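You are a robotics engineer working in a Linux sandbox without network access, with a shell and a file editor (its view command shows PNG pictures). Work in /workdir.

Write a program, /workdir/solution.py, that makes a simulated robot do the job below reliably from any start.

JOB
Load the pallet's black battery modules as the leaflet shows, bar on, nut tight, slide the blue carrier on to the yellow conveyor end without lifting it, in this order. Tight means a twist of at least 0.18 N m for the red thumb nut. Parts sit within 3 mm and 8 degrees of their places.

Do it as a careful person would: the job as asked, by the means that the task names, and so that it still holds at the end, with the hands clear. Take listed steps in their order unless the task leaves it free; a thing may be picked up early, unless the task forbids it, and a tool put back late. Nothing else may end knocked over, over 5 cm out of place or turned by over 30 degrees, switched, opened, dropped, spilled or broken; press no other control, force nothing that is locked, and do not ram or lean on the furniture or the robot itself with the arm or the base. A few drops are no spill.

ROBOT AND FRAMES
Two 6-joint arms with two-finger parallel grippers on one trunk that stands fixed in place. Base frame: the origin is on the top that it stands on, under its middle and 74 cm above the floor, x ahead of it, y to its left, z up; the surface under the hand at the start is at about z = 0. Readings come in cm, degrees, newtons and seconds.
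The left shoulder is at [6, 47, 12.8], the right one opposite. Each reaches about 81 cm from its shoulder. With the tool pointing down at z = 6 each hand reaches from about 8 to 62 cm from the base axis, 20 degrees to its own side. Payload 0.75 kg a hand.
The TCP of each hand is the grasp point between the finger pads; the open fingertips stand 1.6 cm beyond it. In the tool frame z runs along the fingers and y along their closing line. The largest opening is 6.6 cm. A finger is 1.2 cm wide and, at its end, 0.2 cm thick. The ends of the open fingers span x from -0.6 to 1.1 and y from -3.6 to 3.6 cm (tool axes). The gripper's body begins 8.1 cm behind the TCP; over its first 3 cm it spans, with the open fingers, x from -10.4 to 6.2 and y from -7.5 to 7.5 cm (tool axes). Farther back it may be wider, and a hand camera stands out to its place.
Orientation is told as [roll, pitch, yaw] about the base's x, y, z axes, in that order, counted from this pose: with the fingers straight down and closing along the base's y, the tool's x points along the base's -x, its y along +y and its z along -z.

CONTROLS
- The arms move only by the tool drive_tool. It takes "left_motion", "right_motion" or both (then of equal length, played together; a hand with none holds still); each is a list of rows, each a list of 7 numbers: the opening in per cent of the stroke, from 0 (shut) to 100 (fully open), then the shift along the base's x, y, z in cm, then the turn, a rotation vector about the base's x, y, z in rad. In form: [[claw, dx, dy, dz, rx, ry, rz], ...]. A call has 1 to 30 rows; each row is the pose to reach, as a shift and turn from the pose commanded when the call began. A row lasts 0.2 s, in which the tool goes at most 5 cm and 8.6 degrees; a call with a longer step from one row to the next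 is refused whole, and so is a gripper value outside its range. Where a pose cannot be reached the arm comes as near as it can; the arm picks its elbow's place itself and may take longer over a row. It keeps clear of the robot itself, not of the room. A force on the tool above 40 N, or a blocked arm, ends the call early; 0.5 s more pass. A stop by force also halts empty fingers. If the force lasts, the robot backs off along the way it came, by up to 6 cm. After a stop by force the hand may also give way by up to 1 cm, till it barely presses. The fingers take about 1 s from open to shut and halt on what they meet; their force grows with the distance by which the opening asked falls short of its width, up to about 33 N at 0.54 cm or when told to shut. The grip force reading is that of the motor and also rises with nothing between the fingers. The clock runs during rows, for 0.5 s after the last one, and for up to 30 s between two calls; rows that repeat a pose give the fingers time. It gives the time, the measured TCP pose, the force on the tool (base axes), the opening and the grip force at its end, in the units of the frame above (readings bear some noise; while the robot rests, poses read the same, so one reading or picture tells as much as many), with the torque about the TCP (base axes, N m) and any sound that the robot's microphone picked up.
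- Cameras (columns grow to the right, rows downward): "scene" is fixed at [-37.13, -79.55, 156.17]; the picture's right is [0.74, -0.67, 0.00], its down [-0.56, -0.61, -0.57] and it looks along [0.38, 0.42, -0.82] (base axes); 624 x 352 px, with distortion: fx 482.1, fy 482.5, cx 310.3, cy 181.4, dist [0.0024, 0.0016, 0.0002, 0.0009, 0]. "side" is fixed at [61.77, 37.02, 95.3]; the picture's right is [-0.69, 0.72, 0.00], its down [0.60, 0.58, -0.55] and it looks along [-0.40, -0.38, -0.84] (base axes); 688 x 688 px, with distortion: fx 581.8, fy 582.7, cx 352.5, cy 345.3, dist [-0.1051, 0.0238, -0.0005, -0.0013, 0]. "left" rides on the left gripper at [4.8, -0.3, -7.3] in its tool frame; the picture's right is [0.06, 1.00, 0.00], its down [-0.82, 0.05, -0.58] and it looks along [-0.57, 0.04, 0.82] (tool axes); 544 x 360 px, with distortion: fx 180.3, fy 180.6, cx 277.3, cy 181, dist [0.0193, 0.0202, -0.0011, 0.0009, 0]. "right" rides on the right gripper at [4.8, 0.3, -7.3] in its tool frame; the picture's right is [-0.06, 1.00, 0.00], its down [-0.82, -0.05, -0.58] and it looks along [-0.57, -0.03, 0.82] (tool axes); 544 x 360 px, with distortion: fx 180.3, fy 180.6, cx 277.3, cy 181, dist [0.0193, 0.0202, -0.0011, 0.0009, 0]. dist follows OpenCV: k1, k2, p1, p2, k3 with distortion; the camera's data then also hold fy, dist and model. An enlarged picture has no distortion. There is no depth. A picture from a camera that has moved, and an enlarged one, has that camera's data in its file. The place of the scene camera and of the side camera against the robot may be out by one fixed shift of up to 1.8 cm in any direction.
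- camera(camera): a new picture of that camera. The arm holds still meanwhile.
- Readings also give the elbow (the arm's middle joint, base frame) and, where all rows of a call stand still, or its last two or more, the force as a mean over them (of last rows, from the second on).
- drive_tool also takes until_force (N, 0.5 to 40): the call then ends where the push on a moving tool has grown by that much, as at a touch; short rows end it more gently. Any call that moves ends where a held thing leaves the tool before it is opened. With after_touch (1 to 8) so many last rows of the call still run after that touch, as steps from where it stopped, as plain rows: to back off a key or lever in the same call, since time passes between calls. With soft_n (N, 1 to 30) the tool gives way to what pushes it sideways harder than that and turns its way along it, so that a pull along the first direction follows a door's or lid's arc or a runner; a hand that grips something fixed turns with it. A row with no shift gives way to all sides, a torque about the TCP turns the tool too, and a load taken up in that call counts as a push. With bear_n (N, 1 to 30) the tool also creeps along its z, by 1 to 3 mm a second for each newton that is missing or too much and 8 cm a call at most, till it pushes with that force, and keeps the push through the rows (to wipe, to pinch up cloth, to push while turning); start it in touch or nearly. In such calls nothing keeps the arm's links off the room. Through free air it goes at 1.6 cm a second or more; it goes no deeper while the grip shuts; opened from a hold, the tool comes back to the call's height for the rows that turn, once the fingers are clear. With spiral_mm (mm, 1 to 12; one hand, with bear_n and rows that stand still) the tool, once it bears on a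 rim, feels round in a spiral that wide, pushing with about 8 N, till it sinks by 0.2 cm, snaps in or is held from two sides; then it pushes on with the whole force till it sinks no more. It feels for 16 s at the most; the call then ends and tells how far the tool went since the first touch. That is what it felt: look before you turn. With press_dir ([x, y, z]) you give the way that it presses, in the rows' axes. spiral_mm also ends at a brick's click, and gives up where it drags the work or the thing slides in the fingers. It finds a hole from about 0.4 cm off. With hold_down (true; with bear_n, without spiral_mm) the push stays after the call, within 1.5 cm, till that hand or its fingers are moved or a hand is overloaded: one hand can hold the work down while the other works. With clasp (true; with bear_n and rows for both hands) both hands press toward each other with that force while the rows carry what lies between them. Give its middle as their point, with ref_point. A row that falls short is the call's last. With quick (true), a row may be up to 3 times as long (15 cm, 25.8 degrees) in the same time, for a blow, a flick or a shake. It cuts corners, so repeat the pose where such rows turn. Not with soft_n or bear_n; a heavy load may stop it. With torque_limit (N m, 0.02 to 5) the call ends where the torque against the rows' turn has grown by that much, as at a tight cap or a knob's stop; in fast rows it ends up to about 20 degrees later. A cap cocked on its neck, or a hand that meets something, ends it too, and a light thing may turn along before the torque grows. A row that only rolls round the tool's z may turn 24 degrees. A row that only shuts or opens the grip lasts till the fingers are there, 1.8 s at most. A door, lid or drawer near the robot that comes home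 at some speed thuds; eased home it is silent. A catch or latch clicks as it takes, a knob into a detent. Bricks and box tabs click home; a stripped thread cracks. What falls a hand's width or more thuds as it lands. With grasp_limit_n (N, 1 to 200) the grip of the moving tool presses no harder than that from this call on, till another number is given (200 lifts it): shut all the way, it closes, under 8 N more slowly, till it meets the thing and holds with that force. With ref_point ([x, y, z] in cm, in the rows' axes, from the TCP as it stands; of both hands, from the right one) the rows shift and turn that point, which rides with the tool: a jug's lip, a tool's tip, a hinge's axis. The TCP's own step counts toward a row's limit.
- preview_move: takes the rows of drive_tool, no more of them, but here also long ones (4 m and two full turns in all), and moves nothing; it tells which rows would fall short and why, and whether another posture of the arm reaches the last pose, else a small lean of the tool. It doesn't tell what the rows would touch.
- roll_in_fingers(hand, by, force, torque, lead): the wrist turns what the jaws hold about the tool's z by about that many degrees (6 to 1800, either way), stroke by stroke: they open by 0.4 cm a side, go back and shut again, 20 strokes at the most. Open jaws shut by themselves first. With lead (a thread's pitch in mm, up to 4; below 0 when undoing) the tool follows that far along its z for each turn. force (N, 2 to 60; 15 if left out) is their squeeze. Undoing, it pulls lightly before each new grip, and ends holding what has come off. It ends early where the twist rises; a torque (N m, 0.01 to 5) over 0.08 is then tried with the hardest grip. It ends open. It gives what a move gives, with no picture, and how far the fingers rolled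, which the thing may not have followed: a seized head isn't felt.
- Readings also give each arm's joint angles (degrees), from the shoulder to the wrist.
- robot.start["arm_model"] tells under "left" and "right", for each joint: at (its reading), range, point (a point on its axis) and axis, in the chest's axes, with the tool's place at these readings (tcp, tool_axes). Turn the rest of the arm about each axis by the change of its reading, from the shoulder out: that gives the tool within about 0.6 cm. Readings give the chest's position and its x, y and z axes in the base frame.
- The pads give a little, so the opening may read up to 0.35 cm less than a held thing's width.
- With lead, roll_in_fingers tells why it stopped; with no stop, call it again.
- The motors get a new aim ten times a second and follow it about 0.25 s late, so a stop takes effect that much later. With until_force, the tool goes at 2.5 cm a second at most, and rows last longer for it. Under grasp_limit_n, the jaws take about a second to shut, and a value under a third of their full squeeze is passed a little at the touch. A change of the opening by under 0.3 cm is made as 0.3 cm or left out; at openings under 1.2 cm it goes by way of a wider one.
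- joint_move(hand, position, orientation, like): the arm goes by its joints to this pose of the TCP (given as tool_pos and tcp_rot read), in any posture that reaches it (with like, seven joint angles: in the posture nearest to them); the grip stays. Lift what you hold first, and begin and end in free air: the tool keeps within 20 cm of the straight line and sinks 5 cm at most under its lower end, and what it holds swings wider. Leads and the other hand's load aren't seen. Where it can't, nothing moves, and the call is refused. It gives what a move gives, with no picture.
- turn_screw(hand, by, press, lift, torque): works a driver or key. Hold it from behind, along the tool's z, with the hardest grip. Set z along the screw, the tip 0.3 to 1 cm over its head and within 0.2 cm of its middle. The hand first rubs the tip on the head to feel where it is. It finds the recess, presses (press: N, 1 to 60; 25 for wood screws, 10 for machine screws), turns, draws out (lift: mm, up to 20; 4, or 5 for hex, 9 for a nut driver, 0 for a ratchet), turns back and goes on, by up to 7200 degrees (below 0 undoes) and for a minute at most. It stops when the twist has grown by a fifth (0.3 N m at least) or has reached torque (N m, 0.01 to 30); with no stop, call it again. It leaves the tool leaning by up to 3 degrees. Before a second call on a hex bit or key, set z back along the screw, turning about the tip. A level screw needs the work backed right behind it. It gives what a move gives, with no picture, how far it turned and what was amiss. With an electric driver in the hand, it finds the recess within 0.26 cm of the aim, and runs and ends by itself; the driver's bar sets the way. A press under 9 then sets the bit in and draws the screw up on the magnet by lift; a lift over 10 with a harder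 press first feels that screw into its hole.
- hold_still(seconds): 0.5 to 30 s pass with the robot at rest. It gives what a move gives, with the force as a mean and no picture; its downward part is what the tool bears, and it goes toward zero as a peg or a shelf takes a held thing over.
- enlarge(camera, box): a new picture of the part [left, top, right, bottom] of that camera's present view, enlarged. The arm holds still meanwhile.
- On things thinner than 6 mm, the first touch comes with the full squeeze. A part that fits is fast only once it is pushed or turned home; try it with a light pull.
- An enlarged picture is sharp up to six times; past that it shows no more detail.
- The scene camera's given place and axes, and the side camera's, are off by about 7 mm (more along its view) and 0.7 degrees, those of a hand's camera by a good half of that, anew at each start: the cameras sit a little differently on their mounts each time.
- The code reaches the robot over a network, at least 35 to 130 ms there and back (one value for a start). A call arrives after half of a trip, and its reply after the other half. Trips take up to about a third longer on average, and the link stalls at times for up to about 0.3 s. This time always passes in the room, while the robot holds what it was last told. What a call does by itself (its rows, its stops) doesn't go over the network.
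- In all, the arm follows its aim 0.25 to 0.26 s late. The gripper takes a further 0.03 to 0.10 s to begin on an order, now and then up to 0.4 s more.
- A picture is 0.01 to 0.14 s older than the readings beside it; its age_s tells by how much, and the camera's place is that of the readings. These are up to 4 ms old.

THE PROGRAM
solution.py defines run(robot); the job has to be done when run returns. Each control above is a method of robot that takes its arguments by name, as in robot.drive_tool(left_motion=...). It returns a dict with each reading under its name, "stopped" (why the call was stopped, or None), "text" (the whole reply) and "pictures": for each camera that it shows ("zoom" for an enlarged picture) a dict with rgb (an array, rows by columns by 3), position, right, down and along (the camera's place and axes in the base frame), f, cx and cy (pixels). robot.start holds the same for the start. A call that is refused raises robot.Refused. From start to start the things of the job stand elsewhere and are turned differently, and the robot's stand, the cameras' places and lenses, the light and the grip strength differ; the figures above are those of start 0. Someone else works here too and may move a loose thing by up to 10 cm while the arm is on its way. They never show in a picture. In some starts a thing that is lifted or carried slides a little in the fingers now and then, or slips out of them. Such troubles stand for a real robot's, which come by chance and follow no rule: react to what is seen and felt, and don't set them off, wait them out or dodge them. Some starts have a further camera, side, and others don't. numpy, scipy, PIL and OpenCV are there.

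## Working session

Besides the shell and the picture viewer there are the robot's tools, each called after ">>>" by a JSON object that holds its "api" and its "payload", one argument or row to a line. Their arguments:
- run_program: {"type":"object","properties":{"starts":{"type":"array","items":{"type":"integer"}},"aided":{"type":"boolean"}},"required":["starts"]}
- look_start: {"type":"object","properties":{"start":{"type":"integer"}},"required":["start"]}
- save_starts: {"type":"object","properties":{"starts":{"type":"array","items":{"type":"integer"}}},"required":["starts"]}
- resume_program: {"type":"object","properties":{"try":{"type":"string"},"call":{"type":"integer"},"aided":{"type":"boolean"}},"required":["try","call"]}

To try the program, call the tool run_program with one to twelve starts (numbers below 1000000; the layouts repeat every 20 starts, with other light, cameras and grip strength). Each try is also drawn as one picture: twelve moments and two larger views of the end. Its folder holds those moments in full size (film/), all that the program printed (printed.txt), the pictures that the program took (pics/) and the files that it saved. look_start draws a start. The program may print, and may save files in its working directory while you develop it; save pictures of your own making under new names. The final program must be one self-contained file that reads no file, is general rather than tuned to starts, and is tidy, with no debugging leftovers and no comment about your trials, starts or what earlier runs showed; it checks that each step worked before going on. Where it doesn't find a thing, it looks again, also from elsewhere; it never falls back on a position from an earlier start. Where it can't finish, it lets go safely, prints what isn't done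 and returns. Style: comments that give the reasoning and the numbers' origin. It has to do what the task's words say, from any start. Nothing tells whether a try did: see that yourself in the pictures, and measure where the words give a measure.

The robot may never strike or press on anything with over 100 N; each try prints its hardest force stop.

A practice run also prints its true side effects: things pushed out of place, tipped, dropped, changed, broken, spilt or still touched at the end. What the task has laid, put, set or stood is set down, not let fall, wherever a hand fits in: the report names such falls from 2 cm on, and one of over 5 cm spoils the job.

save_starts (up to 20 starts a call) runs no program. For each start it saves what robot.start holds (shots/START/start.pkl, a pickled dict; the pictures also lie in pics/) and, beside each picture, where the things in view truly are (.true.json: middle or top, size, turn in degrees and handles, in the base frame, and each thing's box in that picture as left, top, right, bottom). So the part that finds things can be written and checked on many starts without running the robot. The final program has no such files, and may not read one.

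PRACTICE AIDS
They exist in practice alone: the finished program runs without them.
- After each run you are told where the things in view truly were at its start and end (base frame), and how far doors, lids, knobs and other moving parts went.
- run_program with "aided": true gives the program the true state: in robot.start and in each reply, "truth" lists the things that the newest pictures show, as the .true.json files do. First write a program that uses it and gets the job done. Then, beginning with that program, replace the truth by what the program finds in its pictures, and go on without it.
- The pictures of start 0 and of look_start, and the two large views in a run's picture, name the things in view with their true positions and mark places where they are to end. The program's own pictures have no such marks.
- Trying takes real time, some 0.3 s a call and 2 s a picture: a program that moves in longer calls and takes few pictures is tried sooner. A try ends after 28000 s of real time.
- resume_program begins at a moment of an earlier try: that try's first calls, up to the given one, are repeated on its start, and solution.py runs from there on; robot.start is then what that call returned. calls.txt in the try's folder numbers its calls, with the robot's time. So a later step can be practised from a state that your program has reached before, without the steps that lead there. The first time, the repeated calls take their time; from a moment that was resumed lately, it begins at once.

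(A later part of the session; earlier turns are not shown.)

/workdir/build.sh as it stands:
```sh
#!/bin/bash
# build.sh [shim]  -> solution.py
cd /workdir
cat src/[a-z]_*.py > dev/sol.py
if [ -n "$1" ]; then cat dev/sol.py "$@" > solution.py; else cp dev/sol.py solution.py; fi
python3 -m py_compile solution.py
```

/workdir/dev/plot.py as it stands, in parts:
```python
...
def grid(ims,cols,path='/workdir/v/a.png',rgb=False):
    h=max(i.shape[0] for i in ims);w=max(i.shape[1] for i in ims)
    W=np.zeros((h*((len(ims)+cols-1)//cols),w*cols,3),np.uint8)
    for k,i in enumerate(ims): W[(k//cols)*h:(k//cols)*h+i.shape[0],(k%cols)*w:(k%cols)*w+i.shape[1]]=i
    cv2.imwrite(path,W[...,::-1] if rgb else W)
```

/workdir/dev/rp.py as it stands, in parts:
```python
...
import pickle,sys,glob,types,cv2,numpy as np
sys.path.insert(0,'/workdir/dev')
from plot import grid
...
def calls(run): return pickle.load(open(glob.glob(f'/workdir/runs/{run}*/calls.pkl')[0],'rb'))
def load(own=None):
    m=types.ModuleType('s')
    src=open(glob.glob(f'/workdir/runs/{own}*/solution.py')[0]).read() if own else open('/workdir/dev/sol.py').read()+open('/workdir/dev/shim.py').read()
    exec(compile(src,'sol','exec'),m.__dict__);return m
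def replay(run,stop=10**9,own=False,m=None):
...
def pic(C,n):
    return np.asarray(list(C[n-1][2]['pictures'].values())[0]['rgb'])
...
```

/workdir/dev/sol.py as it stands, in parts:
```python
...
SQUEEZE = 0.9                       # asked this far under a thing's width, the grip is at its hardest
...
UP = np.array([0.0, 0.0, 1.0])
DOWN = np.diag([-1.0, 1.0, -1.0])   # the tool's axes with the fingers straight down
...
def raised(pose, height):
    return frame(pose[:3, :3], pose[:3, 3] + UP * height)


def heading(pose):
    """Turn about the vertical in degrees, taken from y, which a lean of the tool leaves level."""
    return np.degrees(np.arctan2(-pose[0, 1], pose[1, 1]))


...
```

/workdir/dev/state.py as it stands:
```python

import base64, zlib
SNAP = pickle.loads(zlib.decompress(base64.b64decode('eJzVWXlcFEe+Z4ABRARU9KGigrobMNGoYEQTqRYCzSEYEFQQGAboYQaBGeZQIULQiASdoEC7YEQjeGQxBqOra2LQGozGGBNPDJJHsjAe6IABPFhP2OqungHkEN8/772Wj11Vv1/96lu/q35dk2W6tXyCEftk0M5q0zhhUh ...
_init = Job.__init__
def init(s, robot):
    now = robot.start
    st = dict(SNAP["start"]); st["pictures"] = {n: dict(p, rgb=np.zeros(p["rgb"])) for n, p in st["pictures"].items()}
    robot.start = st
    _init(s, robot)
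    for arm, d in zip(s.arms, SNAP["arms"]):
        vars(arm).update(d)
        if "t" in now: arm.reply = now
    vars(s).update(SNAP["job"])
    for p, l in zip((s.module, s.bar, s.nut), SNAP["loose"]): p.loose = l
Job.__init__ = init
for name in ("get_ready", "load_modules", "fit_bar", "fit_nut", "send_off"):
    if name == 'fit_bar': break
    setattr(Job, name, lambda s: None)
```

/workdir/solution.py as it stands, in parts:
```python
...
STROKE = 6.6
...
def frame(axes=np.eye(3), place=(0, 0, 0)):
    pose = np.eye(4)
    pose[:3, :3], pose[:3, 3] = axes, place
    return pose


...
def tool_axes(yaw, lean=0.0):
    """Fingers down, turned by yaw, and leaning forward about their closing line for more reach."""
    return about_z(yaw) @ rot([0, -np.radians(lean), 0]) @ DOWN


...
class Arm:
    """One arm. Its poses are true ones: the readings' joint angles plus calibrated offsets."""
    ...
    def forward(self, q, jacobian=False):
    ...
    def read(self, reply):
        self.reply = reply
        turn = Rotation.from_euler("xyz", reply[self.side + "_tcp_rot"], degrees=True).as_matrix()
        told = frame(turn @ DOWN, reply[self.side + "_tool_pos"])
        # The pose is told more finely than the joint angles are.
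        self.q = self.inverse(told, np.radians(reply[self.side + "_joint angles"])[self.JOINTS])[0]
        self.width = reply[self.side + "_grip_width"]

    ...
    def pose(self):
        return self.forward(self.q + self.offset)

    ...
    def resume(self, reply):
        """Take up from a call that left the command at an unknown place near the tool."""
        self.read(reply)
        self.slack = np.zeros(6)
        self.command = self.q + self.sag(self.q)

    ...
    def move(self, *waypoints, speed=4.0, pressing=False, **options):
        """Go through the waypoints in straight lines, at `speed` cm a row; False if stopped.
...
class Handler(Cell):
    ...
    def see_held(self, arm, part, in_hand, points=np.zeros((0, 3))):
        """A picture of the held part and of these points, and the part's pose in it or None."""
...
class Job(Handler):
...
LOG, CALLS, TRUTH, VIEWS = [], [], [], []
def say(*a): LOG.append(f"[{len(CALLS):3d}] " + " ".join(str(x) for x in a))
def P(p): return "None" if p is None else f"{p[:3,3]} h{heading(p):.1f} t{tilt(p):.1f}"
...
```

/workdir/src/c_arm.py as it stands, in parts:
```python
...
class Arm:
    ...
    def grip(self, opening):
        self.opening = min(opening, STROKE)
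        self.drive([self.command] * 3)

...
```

```bash
cd /workdir && sed -n '8,200p' runs/009_start26/log.txt | grep -v "text: [a-z]* joints allow" | cut -c1-260
```

```text
[  7] note bar 70/0.88 65/0.81 34/0.71 32/0.40 32/0.40 32/0.40 32/0.40 15/0.23
        [ 48.39 -13.33   6.08] h-8.3 t0.0| err [-0.21  0.17  0.08] trueyaw -9 tilt 0
[  8] move r t=234 to [ 48.36 -13.51   6.29] h81.7 t18.0 err [ 0.02 -0.08 -0.17] 0.2deg F[0.5 0.8 2. ] w5.88
[  9] move r t=234 to [ 48.36 -13.51   6.29] h81.7 t18.0 err [ 0.03  0.04 -0.02] 0.3deg F[-4.7 -3.3  0.1] w5.88
[ 10] grip r 4.1 -> 4.97 f25.4
[ 11] move r t=240 to [27.7   7.22 19.19] h90.3 t18.0 err [-0.19 -0.14  0.57] 0.9deg F[-2.  -3.4 -3.3] w4.97
[ 12] see_held bar 58/0.77 54/0.73 30/0.62 41/0.55 40/0.54 [27.44  7.17 19.58] h0.4 t1.4 inhand [ 0.1  -0.02  0.25] d[ 0.16 -0.05  0.02] [-0.9 -0.2  0.2]| err [-0.26  0.08 -0.02] trueyaw 0 tilt 1
[ 13] move r t=242 to [32.25  4.88 19.25] h90.3 t17.9 err [ 0.17  0.16 -0.38] 0.4deg F[-4.8 -8.5 -4.3] w4.97
[ 14] move r t=243 to [32.25  4.88 18.35] h90.3 t17.9 err [-0.    0.05 -0.66] 0.8deg F[5.5 9.3 2.1] w4.97
[ 15] move r t=244 to [32.25  4.88 18.35] h90.3 t17.9 err [ 0.01 -0.07  0.01] 0.4deg F[5.3 9.2 1.3] w4.97
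[ 16] move r t=245 to [32.25  4.88 16.34] h90.3 t17.9 err [-0.07 -0.24  0.23] 0.1deg F[5.2 7.6 1.1] w4.97
[ 17] see_held bar 48/0.71 48/0.71 28/0.58 25/0.37 [32.12  4.75 16.41] h0.3 t0.2 inhand [ 0.11 -0.01  0.22] d[ 0.01  0.01 -0.03] [-0.3 -0.   0.1]| err [-0.28  0.05  0.01] trueyaw 0 tilt 1
[ 18] resume r t=248 at [32.25  4.59 15.26] h90.2 t19.1 F[4.  5.9 7.9] T[-0.32  0.19  0.07] w4.97 q6 -34
[ 19] see_held bar 52/0.75 48/0.70 42/0.61 35/0.51 None
[ 20] resume r t=251 at [32.24  4.69 15.3 ] h90.0 t21.1 F[ 4.1  5.9 14.2] T[-0.3   0.39  0.14] w4.97 q6 -34
[ 21] see_held bar 54/0.77 53/0.76 32/0.67 37/0.54 32/0.46 [32.17  4.84 15.11] h-0.0 t1.0 inhand [ 0.08 -0.02  0.24] d[-0.02 -0.   -0.  ] [-0.6  3.1  0.1]| err [-0.22  0.04  0.01] trueyaw 0 tilt 2
[ 22] grip r 5.9 -> 5.95 f0.1
[ 23] move r t=255 to [32.19  4.56 17.73] h90.0 t20.7 err [-0.16 -0.22 -0.91] 1.4deg F[-4.5 -7.2 -3.3] w5.95
[ 25] move r t=258 to [ 36.92 -38.72  32.  ] h15.0 t15.0 err [-0.37 -0.32 -1.98] 2.2deg F[ 0.3  0.8 -2.2] w5.95
[ 27] move r t=261 to [ 44.96 -30.15  22.  ] h23.4 t6.0 err [-0.13 -0.34 -1.7 ] 2.4deg F[-4.1 -1.6 -2.4] w5.95
[ 28] note nut 72/1.00 72/1.00 5/0.50 4/0.40 11/0.32 5/0.38
        [ 46.01 -29.58   6.46] h-0.0 t0.0| err [-0.09  0.22  0.06] trueyaw -9 tilt 0
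[ 28] note nut 23/0.32 6/0.55 4/0.36 17/0.24 11/0.29 17/0.24 6/0.46 4/0.31
[ 29] move r t=263 to [ 46.01 -29.58  10.16] h40.0 t0.0 err [-0.02 -0.02 -1.46] 1.7deg F[-0.3  0.3  0.9] w3.85
[ 30] note nut 72/1.00 72/1.00 7/0.35
        [ 46.01 -29.61   6.54] h-0.0 t0.0| err [-0.09  0.19  0.14] trueyaw -9 tilt 0
[ 31] move r t=265 to [ 46.01 -29.61   6.99] h40.0 t0.0 err [-0.01 -0.06 -0.11] 0.3deg F[0.8 0.3 2.9] w3.85
[ 32] grip r 2.1 -> 2.8 f28.5
[ 33] move r t=272 to [14.99 -3.06  3.24] h40.1 t0.3 err [-0.09 -0.02 -1.26] 1.9deg F[ 0.2 -1.8 15.3] w2.8
[ 34] see_held nut 72/1.00 72/1.00 13/0.21 [14.92 -2.96  1.48] h0.0 t2.3 inhand [-0.05  0.01  0.53] d[-0.   -0.03  0.19] [-0.   0.5  0. ]| err [-0.11  0.03  0.08] trueyaw -6 tilt 2
[ 35] move r t=274 to [14.97 -3.05  1.63] h40.2 t0.6 err [-0.1  -0.06  0.26] 0.5deg F[-1.  -3.7 22. ] w2.8
[ 36] grip r 3.9 -> 3.74 f0.1
[ 37] move r t=277 to [14.71 -2.98  4.14] h40.0 t1.2 err [-0.21 -0.31 -2.18] 2.2deg F[-0.1 -1.5 -1.4] w3.81
[ 38] move r t=282 to [ 25.01 -41.    27.  ] h-0.0 t0.0 err [-0.43 -0.34 -1.86] 2.1deg F[ 0.1 -0.7 -1.8] w3.81
[ 39] move l t=286 to [15.  -3.   5.1] h-40.0 t0.0 err [-0.31 -0.05  0.24] 0.8deg F[ 1.  -1.7  2. ] w3.81
[ 40] note nut 72/1.00 72/1.00
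        [14.99 -2.82  1.22] h0.0 t0.0| err [-0.01  0.18 -0.18] trueyaw -6 tilt 0
[ 41] move l t=288 to [14.99 -2.82  1.67] h-40.0 t0.0 err [ 0.2   0.07 -0.23] 0.5deg F[ 0.4 -0.7  2. ] w3.81
[ 42] move l t=289 to [14.99 -2.82  1.67] h-40.0 t0.0 err [ 0.02  0.12 -0.14] 0.3deg F[ 1.5 -7.1 -1.1] w3.81
[ 43] move l t=290 to [14.99 -2.82  1.67] h-40.0 t0.0 err [-0.02  0.05  0.09] 0.4deg F[ 0.2 -1.6 -1.2] w3.81
[ 44] grip l 2.1 -> 2.87 f25.4
[ 45] move l t=295 to [33.93  3.49 19.93] h-40.2 t0.2 err [ 0.12 -0.01  0.12] 0.9deg F[-3.8  6.6 -2.6] w2.87
[ 46] see_held nut 71/0.99 71/0.99 20/0.33 [34.22  3.54 19.53] h0.2 t0.8 inhand [-0.14  0.11  0.52] d[-0.09  0.14 -0.02] [-0.6  0.1 -0. ]| err [-0.28  0.13  0.03] trueyaw -5 tilt 1
[ 48] move l t=297 to [32.1   4.87 19.01] h-40.3 t0.5 err [-0.1  -0.08 -0.21] 0.6deg F[ 3.3 -4.1  0.1] w2.87
[ 49] move l t=298 to [32.1   4.87 18.81] h-40.3 t0.5 err [ 0.07  0.01 -0.02] 0.5deg F[ 3.5 -7.   1.5] w2.87
[ 50] move l t=299 to [32.1   4.87 18.81] h-40.3 t0.5 err [-0.04  0.    0.01] 0.2deg F[ 2.9 -4.3  0.3] w2.87
[ 51] see_held nut 70/0.97 69/0.96 12/0.18 [32.27  4.95 18.32] h0.2 t0.3 inhand [-0.16  0.12  0.52] d[-0.02  0.01  0.  ] [ 0.  -0.1  0. ]| err [-0.23  0.15  0.02] trueyaw -5 tilt 0
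[ 52] move l t=300 to [32.1   4.87 18.06] h-40.3 t0.5 err [-0.02 -0.03 -0.33] 0.2deg F[ 0.8 -3.3  7.6] w2.87
[ 53] see_held nut 71/0.99 71/0.99 12/0.18 [32.24  4.86 17.19] h0.1 t0.3 inhand [-0.16  0.12  0.53] d[-0.02  0.    0.01] [-0.3  0.   0. ]| err [-0.25  0.06  0.09] trueyaw -5 tilt 0
[ 54]    text: fingers rolled: 264.0
[ 54]    text: strokes: 5
[ 54] resume l t=374 at [32.01  4.47 17.01] h128.0 t1.0 F[-1.9  2.8  0.3] T[0.06 0.04 0.03] w6.61 q6 -175
[ 55] see_held nut 66/0.92 64/0.89 7/0.10 [32.28  4.25 17.14] h168.4 t0.6 inhand [ 0.22  0.08 -0.09] d[ 0.36 -0.03 -0.61] [0.1 0.2 0.2]| err [-0.23 -0.04  0.04] trueyaw 103 tilt 0
[ 56]    text: fingers rolled: 162.0
[ 56]    text: strokes: 4
[ 56] resume l t=448 at [32.23  4.33 17.05] h128.1 t2.2 F[-0.4  1.1  0. ] T[0.06 0.   0.02] w6.61 q6 -175
[ 57] see_held nut 66/0.92 64/0.89 13/0.18 [32.07  4.68 17.08] h168.5 t0.7 inhand [-0.47  0.05  0.03] d[-0.33 -0.07 -0.49] [0.1 1.3 0.2]| err [-0.33 -0.02  0.08] trueyaw -54 tilt 0
[ 58] STOPPED roll_in_fingers the grip shut on nothing
[ 58]    text: fingers rolled: 0.0
[ 58]    text: strokes: 0
[ 58]    text: stopped: the grip shut on nothing
[ 58] resume l t=497 at [33.34  4.74 17.91] h-134.2 t2.6 F[ 2.7 -3.3  1.6] T[0.14 0.01 0.04] w0.0 q6 -79
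[ 59] see_held nut 5/0.36 5/0.12 None
[ 60] grip l 3.9 -> 3.81 f0.1
[ 61] move l t=501 to [33.31  4.73 20.45] h-134.2 t2.5 err [-0.11  0.03  0.08] 0.2deg F[-3.3  6.3 -3.9] w3.81
[ 62] move l t=505 to [25.01 41.   27.  ] h-0.0 t0.0 err [-0.28 -0.01  0.4 ] 0.6deg F[ 3.4 -1.   1.3] w3.81
[ 63] move r t=507 to [ 32.34 -31.14  30.  ] h31.1 t8.0 err [-0.19 -0.27 -1.77] 2.6deg F[-2.4 -2.1 -2.5] w3.81
[ 66] move r t=510 to [ 25.01 -41.    27.  ] h-0.0 t0.0 err [-0.35 -0.26 -1.61] 1.6deg F[3.9 1.6 1.3] w3.81
```

```bash
cd /workdir && python3 - <<'E'
import sys; sys.path.insert(0,'dev')
from rp import *
s,C=calls('009_start26')
for n in (18,54,56,58):
    print(n,{k:v for k,v in C[n-1][1].items() if 'motion' not in k}); print('\n'.join(l for l in C[n-1][2]['text'].split('\n') if not l.startswith(('right' if n>20 else 'left','chest'))))
    print([k for k in C[n-1][2] if not k.startswith(('left','right','chest'))])
grid([pic(C,n) for n in (17,19,24,46,47,51,53,55,59)],3,rgb=True)
E
```

```text
18 {'bear_n': 8, 'press_dir': [0, 0, -1]}
t: 248.4
right_tool_pos: [32.42, 4.41, 15.12]
right_tcp_rot: [-2.8, -18.1, 93.5]
right_ft_force: [4.0, 5.9, 7.9]
right_mean force: [4.65, 7.25, 3.77]
right_torque: [-0.32, 0.19, 0.07]
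right_grip_width: 4.97
right_finger_force: 25.6
right_joint angles: [60.3, 34.8, 0.0, 55.1, 7.7, 73.5, -33.9]
right_elbow: [16.92, -27.91, 34.0]
right joints allow a turn about the tool's z of: [210.0, -140.0]
['stopped', 'text', 't', 'truth', 'pictures']
54 {'hand': 'left', 'by': 360, 'force': 15, 'torque': 0.35, 'lead': 1.25}
t: 374.3
left_tool_pos: [32.24, 4.02, 16.75]
left_tcp_rot: [-2.4, 0.5, 125.4]
left_ft_force: [-1.9, 2.8, 0.3]
left_mean force: [-1.06, 2.03, 0.11]
left_torque: [0.06, 0.04, 0.03]
left_grip_width: 6.61
left_finger_force: 0.0
left_joint angles: [59.6, 30.3, 0.0, 57.8, -2.5, 91.5, -175.1]
left_elbow: [16.3, 29.49, 35.71]
fingers rolled: 264.0
strokes: 5
['stopped', 'text', 't', 'fingers rolled', 'strokes', 'truth', 'pictures']
56 {'hand': 'left', 'by': 1800, 'force': 15, 'torque': 0.35, 'lead': 1.25}
t: 447.5
left_tool_pos: [32.45, 3.87, 16.78]
left_tcp_rot: [-2.5, -0.7, 125.5]
left_ft_force: [-0.4, 1.1, 0.0]
left_mean force: [-0.32, 1.3, 0.4]
left_torque: [0.06, 0.0, 0.02]
left_grip_width: 6.61
left_finger_force: 0.0
left_joint angles: [59.4, 32.0, 0.0, 54.9, -2.4, 94.0, -175.3]
left_elbow: [16.59, 29.0, 35.09]
fingers rolled: 162.0
strokes: 4
['stopped', 'text', 't', 'fingers rolled', 'strokes', 'truth', 'pictures']
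58 {'hand': 'left', 'by': 1800, 'force': 15, 'torque': 0.35, 'lead': 1.25}
t: 497.2
left_tool_pos: [33.57, 4.28, 17.64]
left_tcp_rot: [-0.6, 3.1, -136.6]
left_ft_force: [2.7, -3.3, 1.6]
left_mean force: [3.18, -3.65, 2.52]
left_torque: [0.14, 0.01, 0.04]
left_grip_width: 0.0
left_finger_force: 5.3
left_joint angles: [58.3, 33.2, 0.0, 51.3, -2.9, 96.8, -78.6]
left_elbow: [17.2, 28.81, 34.71]
fingers rolled: 0.0
strokes: 0
stopped: the grip shut on nothing
['stopped', 'text', 't', 'fingers rolled', 'strokes', 'truth', 'pictures']
```

View /workdir/v/a.png

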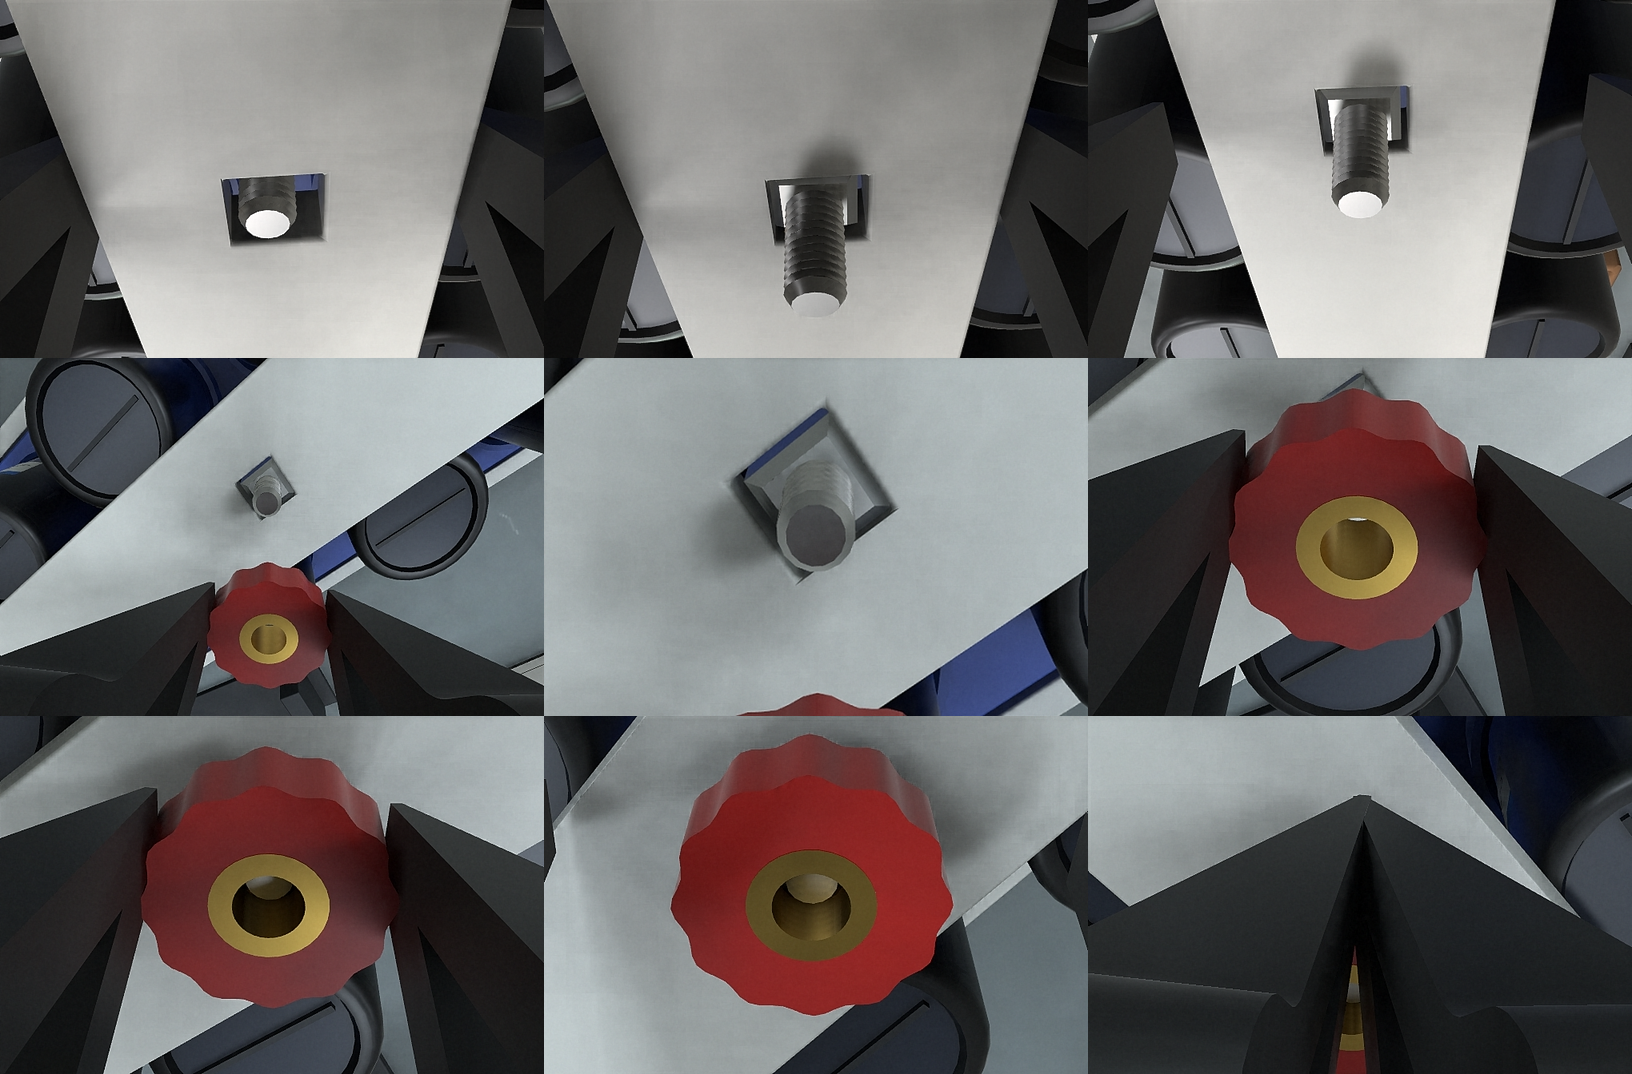

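```bash
cd /workdir && tail -3 runs/009_start26/calls.txt; grep -n roll runs/009_start26/calls.txt; cat > dev/mkresume.py <<'E'
"""mkresume.py run step|call [next]: dev/state.py lets solution.py go on from the start of Job.<step> (or own call number) in that run."""
import sys,copy,base64,zlib; sys.path.insert(0,'/workdir/dev')
from rp import *
run,step=sys.argv[1:3]
m=load(run); snap={}
def plain(o,skip): return {k:copy.deepcopy(v) for k,v in vars(o).items() if k not in skip}
def take(s):
    snap.update(call=len(m.CALLS),arms=[plain(a,('robot','whole','reply')) for a in s.arms],
        job=plain(s,('robot','arms','left','right','module','bar','nut')),loose=[p.loose for p in (s.module,s.bar,s.nut)])
if step.isdigit():
    replay(run,m=m,stop=int(step)); take(m.JOB); step=sys.argv[3]
else:
    def g(s,*a): take(s); raise End
    setattr(m.Job,step,g); replay(run,m=m)
if hasattr(m,'SNAP'): snap['start']=m.SNAP['start']; snap['call']+=m.SNAP['call']
else:
    st=calls(run)[0]
    snap['start']={k:v for k,v in st.items() if k not in('pictures','truth','text')}
    snap['start']['pictures']={n:{k:(v if k!='rgb' else np.asarray(v).shape) for k,v in p.items()} for n,p in st['pictures'].items()}
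blob=base64.b64encode(zlib.compress(pickle.dumps(snap))).decode()
open('/workdir/dev/state.py','w').write(f'''

import base64, zlib
SNAP = pickle.loads(zlib.decompress(base64.b64decode({blob!r})))
_init = Job.__init__
def init(s, robot):
    now = robot.start
    st = dict(SNAP["start"]); st["pictures"] = {{n: dict(p, rgb=np.zeros(p["rgb"])) for n, p in st["pictures"].items()}}
    robot.start = st
    _init(s, robot)
    for arm, d in zip(s.arms, SNAP["arms"]):
        vars(arm).update(d)
        if "t" in now: arm.reply = now
    vars(s).update(SNAP["job"])
    for p, l in zip((s.module, s.bar, s.nut), SNAP["loose"]): p.loose = l
Job.__init__ = init
for name in ("get_ready", "load_modules", "fit_bar", "fit_nut", "send_off"):
    if name == {step!r}: break
    setattr(Job, name, lambda s: None)
''')
print('resume at call',snap['call'])
E
python3 dev/mkresume.py 009_start26 53 fit_nut
cat > dev/x1.py <<'E'

def roll(arm, degrees, pace, **options):
    axis = arm.forward(arm.command)[:3, 2]
    claw = 100 * arm.opening / STROKE
    n = int(np.ceil(abs(degrees) / pace))
    rows = [[claw, 0, 0, 0, *(axis * np.radians(a))] for a in np.linspace(0, degrees, n + 1)]
    rep = arm.robot.drive_tool(**{arm.side + "_motion": rows}, **options)
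    q0 = arm.q[5]
    if rep["stopped"]: arm.resume(rep)
    else:
        arm.read(rep); arm.command = arm.command + np.radians([0,0,0,0,0,degrees]) * np.sign(arm.forward(arm.command, True)[1][3:,5] @ axis)
    say(f"roll {degrees} t={rep['t']:.1f} dq6 {np.degrees(arm.q[5]-q0):.1f} q6 {np.degrees(arm.q[5]):.1f} lag {np.degrees(arm.command[5]-arm.q[5]):.1f} {P(arm.pose)} F{np.array(rep[arm.side+'_ft_force'])} T{np.array(rep[arm.side+'_torque'])} w{arm.width} f{rep[arm.side+'_finger_force']}")
    return not rep["stopped"]
def fit_nut(s):
    arm, part = s.left, s.nut
    ih = frame(tool_axes(0).T, (0, 0.1, 0.5))
    def see():
        _, n = s.see_held(arm, part, ih)
        th = [t for t in TRUTH if "nut" in t["name"]]
        say("    ", th)
        return n
    n = see()
    say("q6", np.degrees(arm.q[5]))
    arm.move(frame(arm.pose[:3,:3], arm.pose[:3,3]))
    roll(arm, -90, 22, torque_limit=0.15)
    arm.opening = 4.0
    roll(arm, 0.1, 22)
    see()
    roll(arm, 180, 22); see()
    s.STOP
Job.fit_nut = fit_nut
E
python3 - <<'E'
import sys; sys.path.insert(0,'/workdir/dev')
from rp import *
s,C=calls('008_start26'); m=load(); 
class R: start=s
for side in ('left','right'):
    a=m.Arm(R,side); p,J=a.forward(a.q,True); print(side,J[3:,5]@p[:3,2],np.degrees(a.limits[5]))
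E
```

```text
207 507.6 s camera
208 507.7 s enlarge
209 509.7 s drive_tool
197:197 374.3 s roll_in_fingers
199:199 447.5 s roll_in_fingers
201:201 497.2 s roll_in_fingers
resume at call 196
left -0.9999996768673997 [-175.  175.]
right 0.9999996775920845 [-175.  175.]
```

```bash
cd /workdir && python3 - <<'E'
s=open('dev/x1.py').read()
a=s.index('    n = see()\n'); 
s=s[:a]+'''    n = see()
    say("q6", np.degrees(arm.q[5]))
    axis = n[:3, 3].copy()
    roll(arm, 150 + np.degrees(arm.q[5]), 22, torque_limit=0.12)
    for k in range(9):
        arm.grip(4.0)
        a = see()
        roll(arm, np.degrees(arm.q[5]) - 150, 23)
        b = see()
        if a is None or b is None: break
        goal = frame(tool_axes(heading(arm.pose)), b[:3, 3] + UP * 0.45)
        say("   centre", (a[:3,3] + b[:3,3]) / 2, "diff", b[:3,3] - a[:3,3])
        arm.grip(part.width - SQUEEZE)
        if not roll(arm, 300, 22, torque_limit=0.12): break
    see()
    roll(arm, 0.01, 3)
    for k in range(12):
        roll(arm, 4, 2)
        if abs(arm.reply["left_torque"][2]) > 0.45: break
    see()
    arm.grip(4.0)
    see()
    arm.move(raised(arm.pose, 4))
    r = s.right
    told = r.forward(r.command)
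    say("command", P(told), "measured", P(r.forward(r.q)))
    rep = s.robot.joint_move(hand="right", position=told[:3,3].tolist(), orientation=Rotation.from_matrix(told[:3,:3] @ DOWN).as_euler("xyz", degrees=True).tolist())
    r.read(rep); say("after joint_move", P(r.forward(r.q)), rep["t"], rep["text"][-200:])
    roll(arm, np.degrees(arm.q[5]) - 10, 23)
Job.fit_nut = fit_nut
'''
open('dev/x1.py','w').write(s)
E
./build.sh dev/shim.py dev/state.py dev/x1.py
```

```text
(no output)
```

>>> {"api": "resume_program", "payload": {
  "try": "009_start26",
  "call": 196,
  "aided": true
}}

```text
start 26: the program ran to its end; ended at 407 s after 69 calls; force stops 0; side effects: none; picture: runs/010_start26/film.png
truly, at the start (base frame, cm): compact battery module middle [37.7, 46.6, 8.3], turned -110.0 degrees; compact battery module middle [37.4, 39.8, 8.3], turned -62.0 degrees; compact battery module middle [36.7, 33.1, 8.3], turned -129.0 degrees; compact battery module middle [36.2, 26.3, 8.3], turned -97.0 degrees; compact battery module middle [28.7, 47.1, 8.3], turned -79.0 degrees; compact battery module middle [28.2, 40.3, 8.3], turned -89.0 degrees; compact battery module middle [28.0, 33.6, 8.3], turned -111.0 degrees; compact battery module middle [27.6, 26.7, 8.3], turned -121.0 degrees; hold-down bar middle [48.6, -13.5, 5.5], turned -99.0 degrees; red thumb nut middle [46.1, -29.8, 5.7], turned -99.0 degrees; blue carrier middle [32.5, 4.8, 10.4], turned -90.0 degrees; conveyor roller middle [32.5, -39.6, 3.0], turned to 0.0 degrees (shut 0.0, open 360.0); conveyor roller middle [32.5, -34.5, 3.0], turned to 0.0 degrees (shut 0.0, open 360.0); shallow cardboard tray middle [32.6, 36.7, 5.0], turned -93.0 degrees; conveyor roller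 middle [32.5, -29.5, 3.0], turned to 0.0 degrees (shut 0.0, open 360.0); quarter pallet middle [32.6, 36.7, 1.8], turned -93.0 degrees
truly, at the end (base frame, cm): compact battery module middle [28.3, 14.9, 9.7], turned -90.0 degrees; compact battery module middle [28.3, 1.7, 9.7], turned -89.0 degrees; compact battery module middle [36.3, 8.4, 9.7], turned -90.0 degrees; compact battery module middle [36.3, -5.0, 9.7], turned -90.0 degrees; compact battery module middle [28.3, 8.3, 9.7], turned -90.0 degrees; compact battery module middle [28.4, -4.8, 9.7], turned -89.0 degrees; compact battery module middle [36.4, 15.0, 9.7], turned -90.0 degrees; compact battery module middle [36.3, 1.8, 9.7], turned -91.0 degrees; hold-down bar middle [32.4, 5.0, 14.5], turned -89.0 degrees; red thumb nut middle [32.4, 5.0, 15.7], turned -146.0 degrees; blue carrier middle [32.4, 5.0, 10.4], turned -90.0 degrees; shallow cardboard tray middle [32.6, 36.7, 5.0], turned -93.0 degrees; conveyor roller middle [32.5, -39.6, 3.0], turned to 0.0 degrees (shut 0.0, open 360.0); conveyor roller middle [32.5, -34.5, 3.0], turned to 0.0 degrees (shut 0.0, open 360.0); quarter pallet middle [32.6, 36.7, 1.8], turned -93.0 degrees; conveyor roller middle [32.5, -29.5, 3.0], turned to 0.0 degrees (shut 0.0, open 360.0)
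truly, parts that move: conveyor roller turns from 0 (shut) to 360 (open) degrees: 0 at the start, 0 to 0 on the way, 0 at the end; conveyor roller turns from 0 (shut) to 360 (open) degrees: 0 at the start, 0 to 0 on the way, 0 at the end; conveyor roller turns from 0 (shut) to 360 (open) degrees: 0 at the start, 0 to 0 on the way, 0 at the end; conveyor roller turns from 0 (shut) to 360 (open) degrees: 0 at the start, 0 to 0 on the way, 0 at the end; conveyor roller turns from 0 (shut) to 360 (open) degrees: 0 at the start, 0 to 0 on the way, 0 at the end; conveyor roller turns from 0 (shut) to 360 (open) degrees: 0 at the start, 0 to 0 on the way, 0 at the end; conveyor roller turns from 0 (shut) to 360 (open) degrees: 0 at the start, 0 to 0 on the way, 0 at the end
```

```bash
cd /workdir && cat runs/010_start26/log.txt | grep -v "text: [a-z]* joints allow\|'name': 'red" | cut -c1-200; grep "'name': 'red" runs/010_start26/log.txt | tail -1
```

```text
[  1] see_held nut 72/1.00 72/1.00 7/0.11 [32.27  4.79 17.29] h-40.3 t0.3 inhand [-0.16  0.13  0.46] d[-0.16  0.03 -0.04] [-0.4  0.  -0. ]| err [-0.23  0.09  0.09] trueyaw -9 tilt 1
[  1] q6 16.116673654712542
[  2] roll 166.11667365471254 t=302.9 dq6 -165.0 q6 -148.9 lag -1.1 [32.26  4.89 17.62] h154.7 t0.9 F[ 1.9 -0.7 -5.5] T[-0.05  0.06  0.05] w2.9 f26.0
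[  3] grip l 4.0 -> 3.99 f0.0
[  4] see_held nut 62/0.86 61/0.85 11/0.15 [32.22  4.91 17.16] h153.6 t0.7 inhand [0.09 0.05 0.68] d[ 0.09 -0.05  0.18] [-0.2  0.9 -0. ]| err [-0.28 -0.08  0.06] trueyaw 186 tilt 0
[  5] roll -299.9721079279311 t=308.1 dq6 299.3 q6 149.3 lag 0.7 [32.07  4.93 17.35] h92.7 t1.3 F[-2.   2.4 -0.9] T[0.01 0.03 0.  ] w3.99 f0.0
[  6] see_held nut 72/1.00 72/1.00 8/0.12 [32.16  4.94 17.17] h92.6 t0.7 inhand [-0.06  0.06  0.2 ] d[-0.06 -0.04 -0.3 ] [0.3 0.7 0.4]| err [-0.34 -0.05  0.07] trueyaw 186 tilt 0
[  6]    centre [32.19  4.93 17.17] diff [-0.05  0.03  0.01]
[  7] grip l 2.1 -> 2.9 f23.1
[  8] roll 300 t=313.4 dq6 -299.1 q6 -149.1 lag -1.0 [32.18  4.91 17.3 ] h154.5 t1.5 F[-0.1  2.8 -4.7] T[-0.19 -0.12  0.01] w2.9 f22.8
[  9] grip l 4.0 -> 3.99 f0.1
[ 10] see_held nut 66/0.92 62/0.86 10/0.14 [32.21  4.9  17.06] h153.9 t0.6 inhand [-0.08  0.1   0.27] d[-0.08  0.   -0.23] [-0.3  1.  -0.1]| err [-0.3  -0.09  0.06] trueyaw 248 tilt 0
[ 11] roll -299.92285019198334 t=318.7 dq6 299.3 q6 149.4 lag 0.5 [32.1   4.82 17.05] h92.8 t1.4 F[ 0.3  0.9 -0.6] T[-0.09  0.    0.  ] w3.99 f0.0
[ 12] see_held nut 69/0.96 68/0.94 10/0.14 [32.13  4.94 17.05] h92.8 t0.8 inhand [-0.15  0.11  0.01] d[-0.15  0.01 -0.49] [0.4 0.7 0.2]| err [-0.37 -0.05  0.05] trueyaw 248 tilt 0
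[ 12]    centre [32.17  4.92 17.06] diff [-0.08  0.04 -0.02]
[ 13] grip l 2.1 -> 2.87 f28.4
[ 14] roll 300 t=324.3 dq6 -299.4 q6 -149.3 lag -0.8 [32.14  4.88 17.03] h154.2 t1.6 F[-1.4  1.8 -5.2] T[-0.08 -0.02 -0.01] w2.83 f27.5
[ 15] grip l 4.0 -> 4.06 f0.1
[ 16] see_held nut 66/0.92 63/0.88 10/0.14 [32.17  4.89 16.95] h153.8 t0.6 inhand [-0.08  0.1   0.21] d[-0.08  0.   -0.29] [-0.6  1.  -0. ]| err [-0.23 -0.1   0.05] trueyaw -47 tilt 0
[ 17] roll -299.9252372079965 t=329.6 dq6 299.6 q6 149.6 lag 0.2 [32.02  4.83 16.78] h92.9 t1.8 F[-1.1  2.5 -2.1] T[-0.08 -0.04 -0.02] w4.06 f0.0
[ 18] see_held nut 68/0.94 67/0.93 8/0.11 [32.11  4.92 16.99] h92.9 t0.8 inhand [-0.11  0.06 -0.13] d[-0.11 -0.04 -0.63] [0.5 1.  0.1]| err [-0.29 -0.07  0.09] trueyaw -47 tilt 0
[ 18]    centre [32.14  4.91 16.97] diff [-0.06  0.03  0.04]
[ 19] grip l 2.1 -> 2.83 f29.3
[ 20] roll 300 t=334.8 dq6 -299.2 q6 -149.4 lag -0.8 [32.11  4.92 16.87] h154.1 t2.0 F[-1.1  2.5 -4.6] T[ 0.06 -0.01  0.04] w2.8 f27.9
[ 21] grip l 4.0 -> 4.03 f0.1
[ 22] see_held nut 65/0.90 63/0.88 11/0.15 [32.11  4.93 16.85] h153.6 t0.6 inhand [-0.13  0.11  0.06] d[-0.13  0.01 -0.44] [-0.8  1.3 -0. ]| err [-0.19 -0.06  0.05] trueyaw 16 tilt 0
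[ 23] roll -300.1064868845904 t=340.0 dq6 299.7 q6 149.6 lag 0.3 [32.02  4.86 16.72] h92.9 t1.8 F[-0.8  2.8 -2.5] T[-0.09  0.01  0.03] w4.03 f0.0
[ 24] see_held nut 67/0.93 67/0.93 12/0.17 [32.03  4.96 16.87] h92.9 t0.8 inhand [-0.16  0.13 -0.11] d[-0.16  0.03 -0.61] [0.6 1.1 0.3]| err [-0.37 -0.03  0.07] trueyaw 16 tilt 0
[ 24]    centre [32.07  4.95 16.86] diff [-0.08  0.03  0.02]
[ 25] grip l 2.1 -> 2.83 f23.7
[ 26] roll 300 t=345.3 dq6 -299.2 q6 -149.3 lag -0.8 [32.11  4.89 16.72] h154.1 t2.0 F[ 1.1 -0.3 -2.1] T[0.04 0.07 0.05] w2.8 f23.4
[ 27] grip l 4.0 -> 4.03 f0.0
[ 28] see_held nut 70/0.97 69/0.96 14/0.19 [32.09  4.92 16.74] h153.6 t0.6 inhand [-0.17  0.11  0.04] d[-0.17  0.01 -0.46] [-0.8  1.2  0. ]| err [-0.21 -0.07  0.04] trueyaw 78 tilt 0
[ 29] roll -299.99273653528746 t=350.5 dq6 299.5 q6 149.5 lag 0.4 [32.05  4.81 16.66] h92.8 t1.8 F[ 2.5 -4.  -0.1] T[0.07 0.05 0.03] w4.03 f0.1
[ 30] see_held nut 72/1.00 69/0.96 8/0.11 [32.02  4.97 16.75] h92.8 t0.7 inhand [-0.19  0.18 -0.07] d[-0.19  0.08 -0.57] [0.6 1.1 0.3]| err [-0.28 -0.02  0.05] trueyaw 78 tilt 0
[ 30]    centre [32.05  4.95 16.75] diff [-0.07  0.05  0.01]
[ 31] grip l 2.1 -> 2.8 f28.7
[ 32] roll 300 t=356.5 dq6 -299.0 q6 -149.1 lag -0.9 [32.12  4.92 16.67] h154.3 t1.9 F[-0.8  2.8 -8.9] T[-0.18 -0.19  0.07] w2.8 f28.8
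[ 33] grip l 4.0 -> 4.03 f0.2
[ 34] see_held nut 68/0.94 66/0.92 11/0.15 [32.1   4.94 16.63] h153.8 t0.6 inhand [-0.11  0.04  0.21] d[-0.11 -0.06 -0.29] [-0.8  1.2  0. ]| err [-0.31 -0.05  0.03] trueyaw 140 tilt 0
[ 35] roll -299.72419287772357 t=361.7 dq6 298.9 q6 149.1 lag 0.5 [31.96  4.8  16.7 ] h92.4 t1.7 F[ 0.  -0.5 -1. ] T[-0.03  0.03  0.01] w4.03 f0.0
[ 36] see_held nut 72/1.00 72/1.00 8/0.12 [32.01  4.95 16.68] h92.4 t0.8 inhand [-0.2   0.07  0.08] d[-0.2  -0.03 -0.42] [0.6 0.9 0.3]| err [-0.39 -0.04  0.08] trueyaw 140 tilt 0
[ 36]    centre [32.05  4.95 16.66] diff [-0.08  0.01  0.05]
[ 37] grip l 2.1 -> 2.83 f23.6
[ 38] roll 300 t=367.2 dq6 -299.4 q6 -149.6 lag -0.7 [32.12  4.91 16.79] h153.8 t1.9 F[-1.8  2.8 -7.2] T[-0.1  -0.23  0.07] w2.83 f23.5
[ 39] grip l 4.0 -> 4.03 f0.0
[ 40] see_held nut 69/0.96 67/0.93 14/0.19 [32.09  4.93 16.54] h153.4 t0.6 inhand [-0.16  0.12  0.32] d[-0.16  0.02 -0.18] [-0.7  1.1 -0. ]| err [-0.21 -0.06  0.04] trueyaw 200 tilt 0
[ 41] roll -300.25433674450005 t=372.5 dq6 299.9 q6 149.7 lag 0.3 [32.05  4.81 16.94] h93.0 t1.6 F[ 0.2  0.6 -1.2] T[-0.06  0.05  0.  ] w4.03 f0.1
[ 42] see_held nut 72/1.00 72/1.00 9/0.12 [32.01  4.98 16.54] h92.9 t0.7 inhand [-0.19  0.17  0.41] d[-0.19  0.07 -0.09] [0.6 0.9 0.1]| err [-0.29 -0.01  0.04] trueyaw 200 tilt 0
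[ 42]    centre [32.05  4.96 16.54] diff [-0.08  0.04 -0.  ]
[ 43] grip l 2.1 -> 2.83 f23.4
[ 44] STOPPED drive_tool stopped in row 14 (left hand): the torque grew by the amount asked; the commanded pose is now the measured one
[ 44]    text: stopped in row 14 (left hand): the torque grew by the amount asked; the commanded pose is now the measured one
[ 44] resume l t=378 at [32.13  4.91 16.93] h-135.8 t1.7 F[ 1.4 -1.2  4.8] T[ 0.    0.05 -0.12] w2.83 q6 -79
[ 44] roll 300 t=377.5 dq6 -229.2 q6 -79.4 lag 0.0 [32.13  4.91 16.93] h-135.8 t1.7 F[ 1.4 -1.2  4.8] T[ 0.    0.05 -0.12] w2.83 f23.8
[ 45] see_held nut 70/0.97 68/0.94 11/0.15 [32.19  4.84 16.47] h-135.8 t0.5 inhand [-0.19  0.12  0.48] d[-0.19  0.02 -0.02] [-1.2 -0.3  0.9]| err [-0.22 -0.05  0.07] trueyaw -28 tilt 0
[ 46] roll 0.01 t=378.7 dq6 0.7 q6 -78.0 lag -1.4 [32.13  4.91 16.93] h-134.4 t1.7 F[-1.   0.2  0.3] T[-0.02 -0.05 -0.06] w2.83 f23.4
[ 47] roll 4 t=379.9 dq6 -2.3 q6 -80.2 lag -3.1 [32.13  4.93 16.94] h-136.7 t1.8 F[-3.7  5.5 -2.9] T[-0.28 -0.25  0.2 ] w2.83 f23.3
[ 48] roll 4 t=381.2 dq6 -3.9 q6 -84.2 lag -3.2 [32.14  4.94 16.93] h-140.6 t1.8 F[-1.3  2.  -1. ] T[0.04 0.05 0.22] w2.83 f23.2
[ 49] roll 4 t=382.4 dq6 -3.9 q6 -88.1 lag -3.3 [32.15  4.93 16.93] h-144.5 t1.8 F[-1.4  1.1  0.3] T[-0.01 -0.03  0.27] w2.83 f23.2
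[ 50] roll 4 t=383.6 dq6 -4.0 q6 -92.1 lag -3.3 [32.15  4.93 16.93] h-148.5 t1.7 F[-1.5  0.8  0.5] T[-0.12 -0.13  0.25] w2.83 f22.9
[ 51] roll 4 t=384.8 dq6 -4.0 q6 -96.0 lag -3.3 [32.16  4.94 16.94] h-152.5 t1.8 F[-1.9  2.  -0.3] T[-0.25 -0.16  0.29] w2.83 f23.4
[ 52] roll 4 t=386.1 dq6 -3.8 q6 -99.8 lag -3.6 [32.17  4.89 16.93] h-156.3 t1.7 F[ 2.7 -4.1  7.4] T[0.03 0.05 0.3 ] w2.83 f23.8
[ 53] roll 4 t=387.3 dq6 -3.9 q6 -103.7 lag -3.7 [32.19  4.88 16.92] h-160.2 t1.6 F[ 0.4 -0.5 -0.3] T[-0.03 -0.05  0.3 ] w2.83 f23.2
[ 54] roll 4 t=388.5 dq6 -4.0 q6 -107.7 lag -3.6 [32.22  4.88 16.92] h-164.2 t1.6 F[ 3.3 -3.6  4.3] T[0.   0.   0.34] w2.83 f23.0
[ 55] roll 4 t=389.7 dq6 -4.1 q6 -111.8 lag -3.6 [32.32  4.9  16.93] h-168.2 t1.5 F[ 2.8 -2.9  2. ] T[-0.09  0.    0.37] w2.83 f24.2
[ 56] roll 4 t=391.0 dq6 -4.8 q6 -116.5 lag -2.8 [32.43  4.89 16.91] h-172.9 t1.3 F[ 3.9 -3.3  0.8] T[-0.03  0.    0.18] w2.83 f23.0
[ 57] roll 4 t=392.2 dq6 -3.7 q6 -120.3 lag -3.1 [32.51  4.97 16.91] h-176.5 t1.4 F[ 5.4 -5.5  7.5] T[0.27 0.02 0.25] w2.76 f27.3
[ 58] roll 4 t=393.4 dq6 -3.5 q6 -123.8 lag -3.6 [32.58  4.93 16.94] h-180.0 t1.2 F[ 5.8 -5.6  0.4] T[0.11 0.04 0.35] w2.76 f26.7
[ 59] see_held nut 68/0.94 67/0.93 11/0.17 [32.12  4.95 16.46] h-180.0 t0.6 inhand [-0.6   0.12  0.48] d[-0.6   0.02 -0.02] [-0.7 -0.  -0.2]| err [-0.19 -0.04  0.06] trueyaw -56 tilt 0
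[ 60] grip l 4.0 -> 4.06 f0.1
[ 61] see_held nut 68/0.94 64/0.89 12/0.17 [32.13  4.93 16.46] h178.5 t0.6 inhand [-0.26  0.02  0.44] d[-0.26 -0.08 -0.06] [-0.7  0.6  0. ]| err [-0.28 -0.06  0.06] trueyaw -56 tilt 0
[ 62] move l t=397 to [32.39  4.93 20.9 ] h178.5 t1.5 err [-0.01  0.04 -0.47] 1.5deg F[-4.   5.9 -3. ] w4.06
[ 62] command [ 24.81 -41.41  27.92] h2.3 t1.6 measured [ 24.6  -41.59  25.24] h2.3 t2.2
[ 63] after joint_move [ 24.67 -41.46  27.47] h2.4 t0.7 397.5 
right_joint angles: [17.1, -30.5, 0.0, 109.4, -0.6, 100.7, 14.5]
right_elbow: [-3.69, -50.01, 41.71]
chest position: [0.01, 0.0, 12.82]
chest axes: [[1.0, 0.0, 0.0], [0.0, 1.0, 0.0], [0.0, 0.0, 1.0]]
[ 64] roll -133.78859518114103 t=399.5 dq6 133.5 q6 9.7 lag -1.2 [32.45  4.9  20.34] h-46.4 t1.9 F[-0.1  0.3  1.6] T[0.03 0.07 0.  ] w4.06 f0.1
[ 65] move l t=402 to [25.01 41.   27.  ] h-0.0 t0.0 err [-0.1   0.05 -0.1 ] 1.8deg F[ 3.  -1.2  1.3] w4.06
[ 66] move r t=405 to [ 32.34 -31.14  30.  ] h31.1 t8.0 err [-0.06  0.18 -0.4 ] 0.8deg F[-3.  -2.1 -2.1] w3.81
[ 69] move r t=407 to [ 25.01 -41.    27.  ] h-0.0 t0.0 err [-0.05 -0.05  0.04] 0.4deg F[2.9 1.6 2. ] w3.81
[ 61]      [{'name': 'red thumb nut', 'centre': [32.4, 5.0, 15.7], 'size': [3.0, 3.0, 1.4], 'yaw': -146.0, 'tilt': 0, 'foot_top_z': [15.0, 16.4]}]
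```

```bash
cd /workdir && python3 - <<'E'
import sys; sys.path.insert(0,'dev')
from rp import *
s,C=calls('010_start26')
grid([cv2.resize(pic(C,n),None,fx=1.6,fy=1.6,interpolation=cv2.INTER_CUBIC) for n in (67,68)],2,rgb=True)
th=C[67][2]['truth']; print(th.keys() if isinstance(th,dict) else '')
for t in (th['things'] if isinstance(th,dict) else th):
    if 'module' not in t['name']: print(t)
E
```

```text
{'name': 'hold-down bar', 'centre': [32.4, 5.0, 14.5], 'size': [24.4, 5.0, 1.0], 'yaw': -89.0, 'tilt': 0, 'foot_top_z': [14.0, 15.0]}
{'name': 'red thumb nut', 'centre': [32.4, 5.0, 15.7], 'size': [3.0, 3.0, 1.4], 'yaw': -146.0, 'tilt': 0, 'foot_top_z': [15.0, 16.4]}
{'name': 'blue carrier', 'centre': [32.4, 5.0, 10.4], 'size': [27.0, 15.0, 12.3], 'yaw': -90.0, 'tilt': 0, 'foot_top_z': [4.2, 16.5]}
{'name': 'shallow cardboard tray', 'centre': [32.6, 36.7, 5.0], 'size': [29.0, 18.4, 2.8], 'yaw': -93.0, 'tilt': 0, 'foot_top_z': [3.6, 6.4]}
{'name': 'quarter pallet', 'centre': [32.6, 36.7, 1.8], 'size': [29.6, 19.0, 3.6], 'yaw': -93.0, 'tilt': 0, 'foot_top_z': [0.0, 3.6]}
{'name': 'conveyor roller', 'centre': [32.5, -29.5, 3.0], 'moves': 'turns', 'axis': [1.0, 0.0, 0.0], 'pivot': [32.5, -29.5, 3.0], 'now': 0.0, 'shut_open': [0.0, 360.0]}
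{'name': 'conveyor roller', 'centre': [32.5, -34.5, 3.0], 'moves': 'turns', 'axis': [1.0, 0.0, 0.0], 'pivot': [32.5, -34.5, 3.0], 'now': 0.0, 'shut_open': [0.0, 360.0]}
{'name': 'conveyor roller', 'centre': [32.5, -24.4, 3.0], 'moves': 'turns', 'axis': [1.0, 0.0, 0.0], 'pivot': [32.5, -24.4, 3.0], 'now': 0.0, 'shut_open': [0.0, 360.0]}
```

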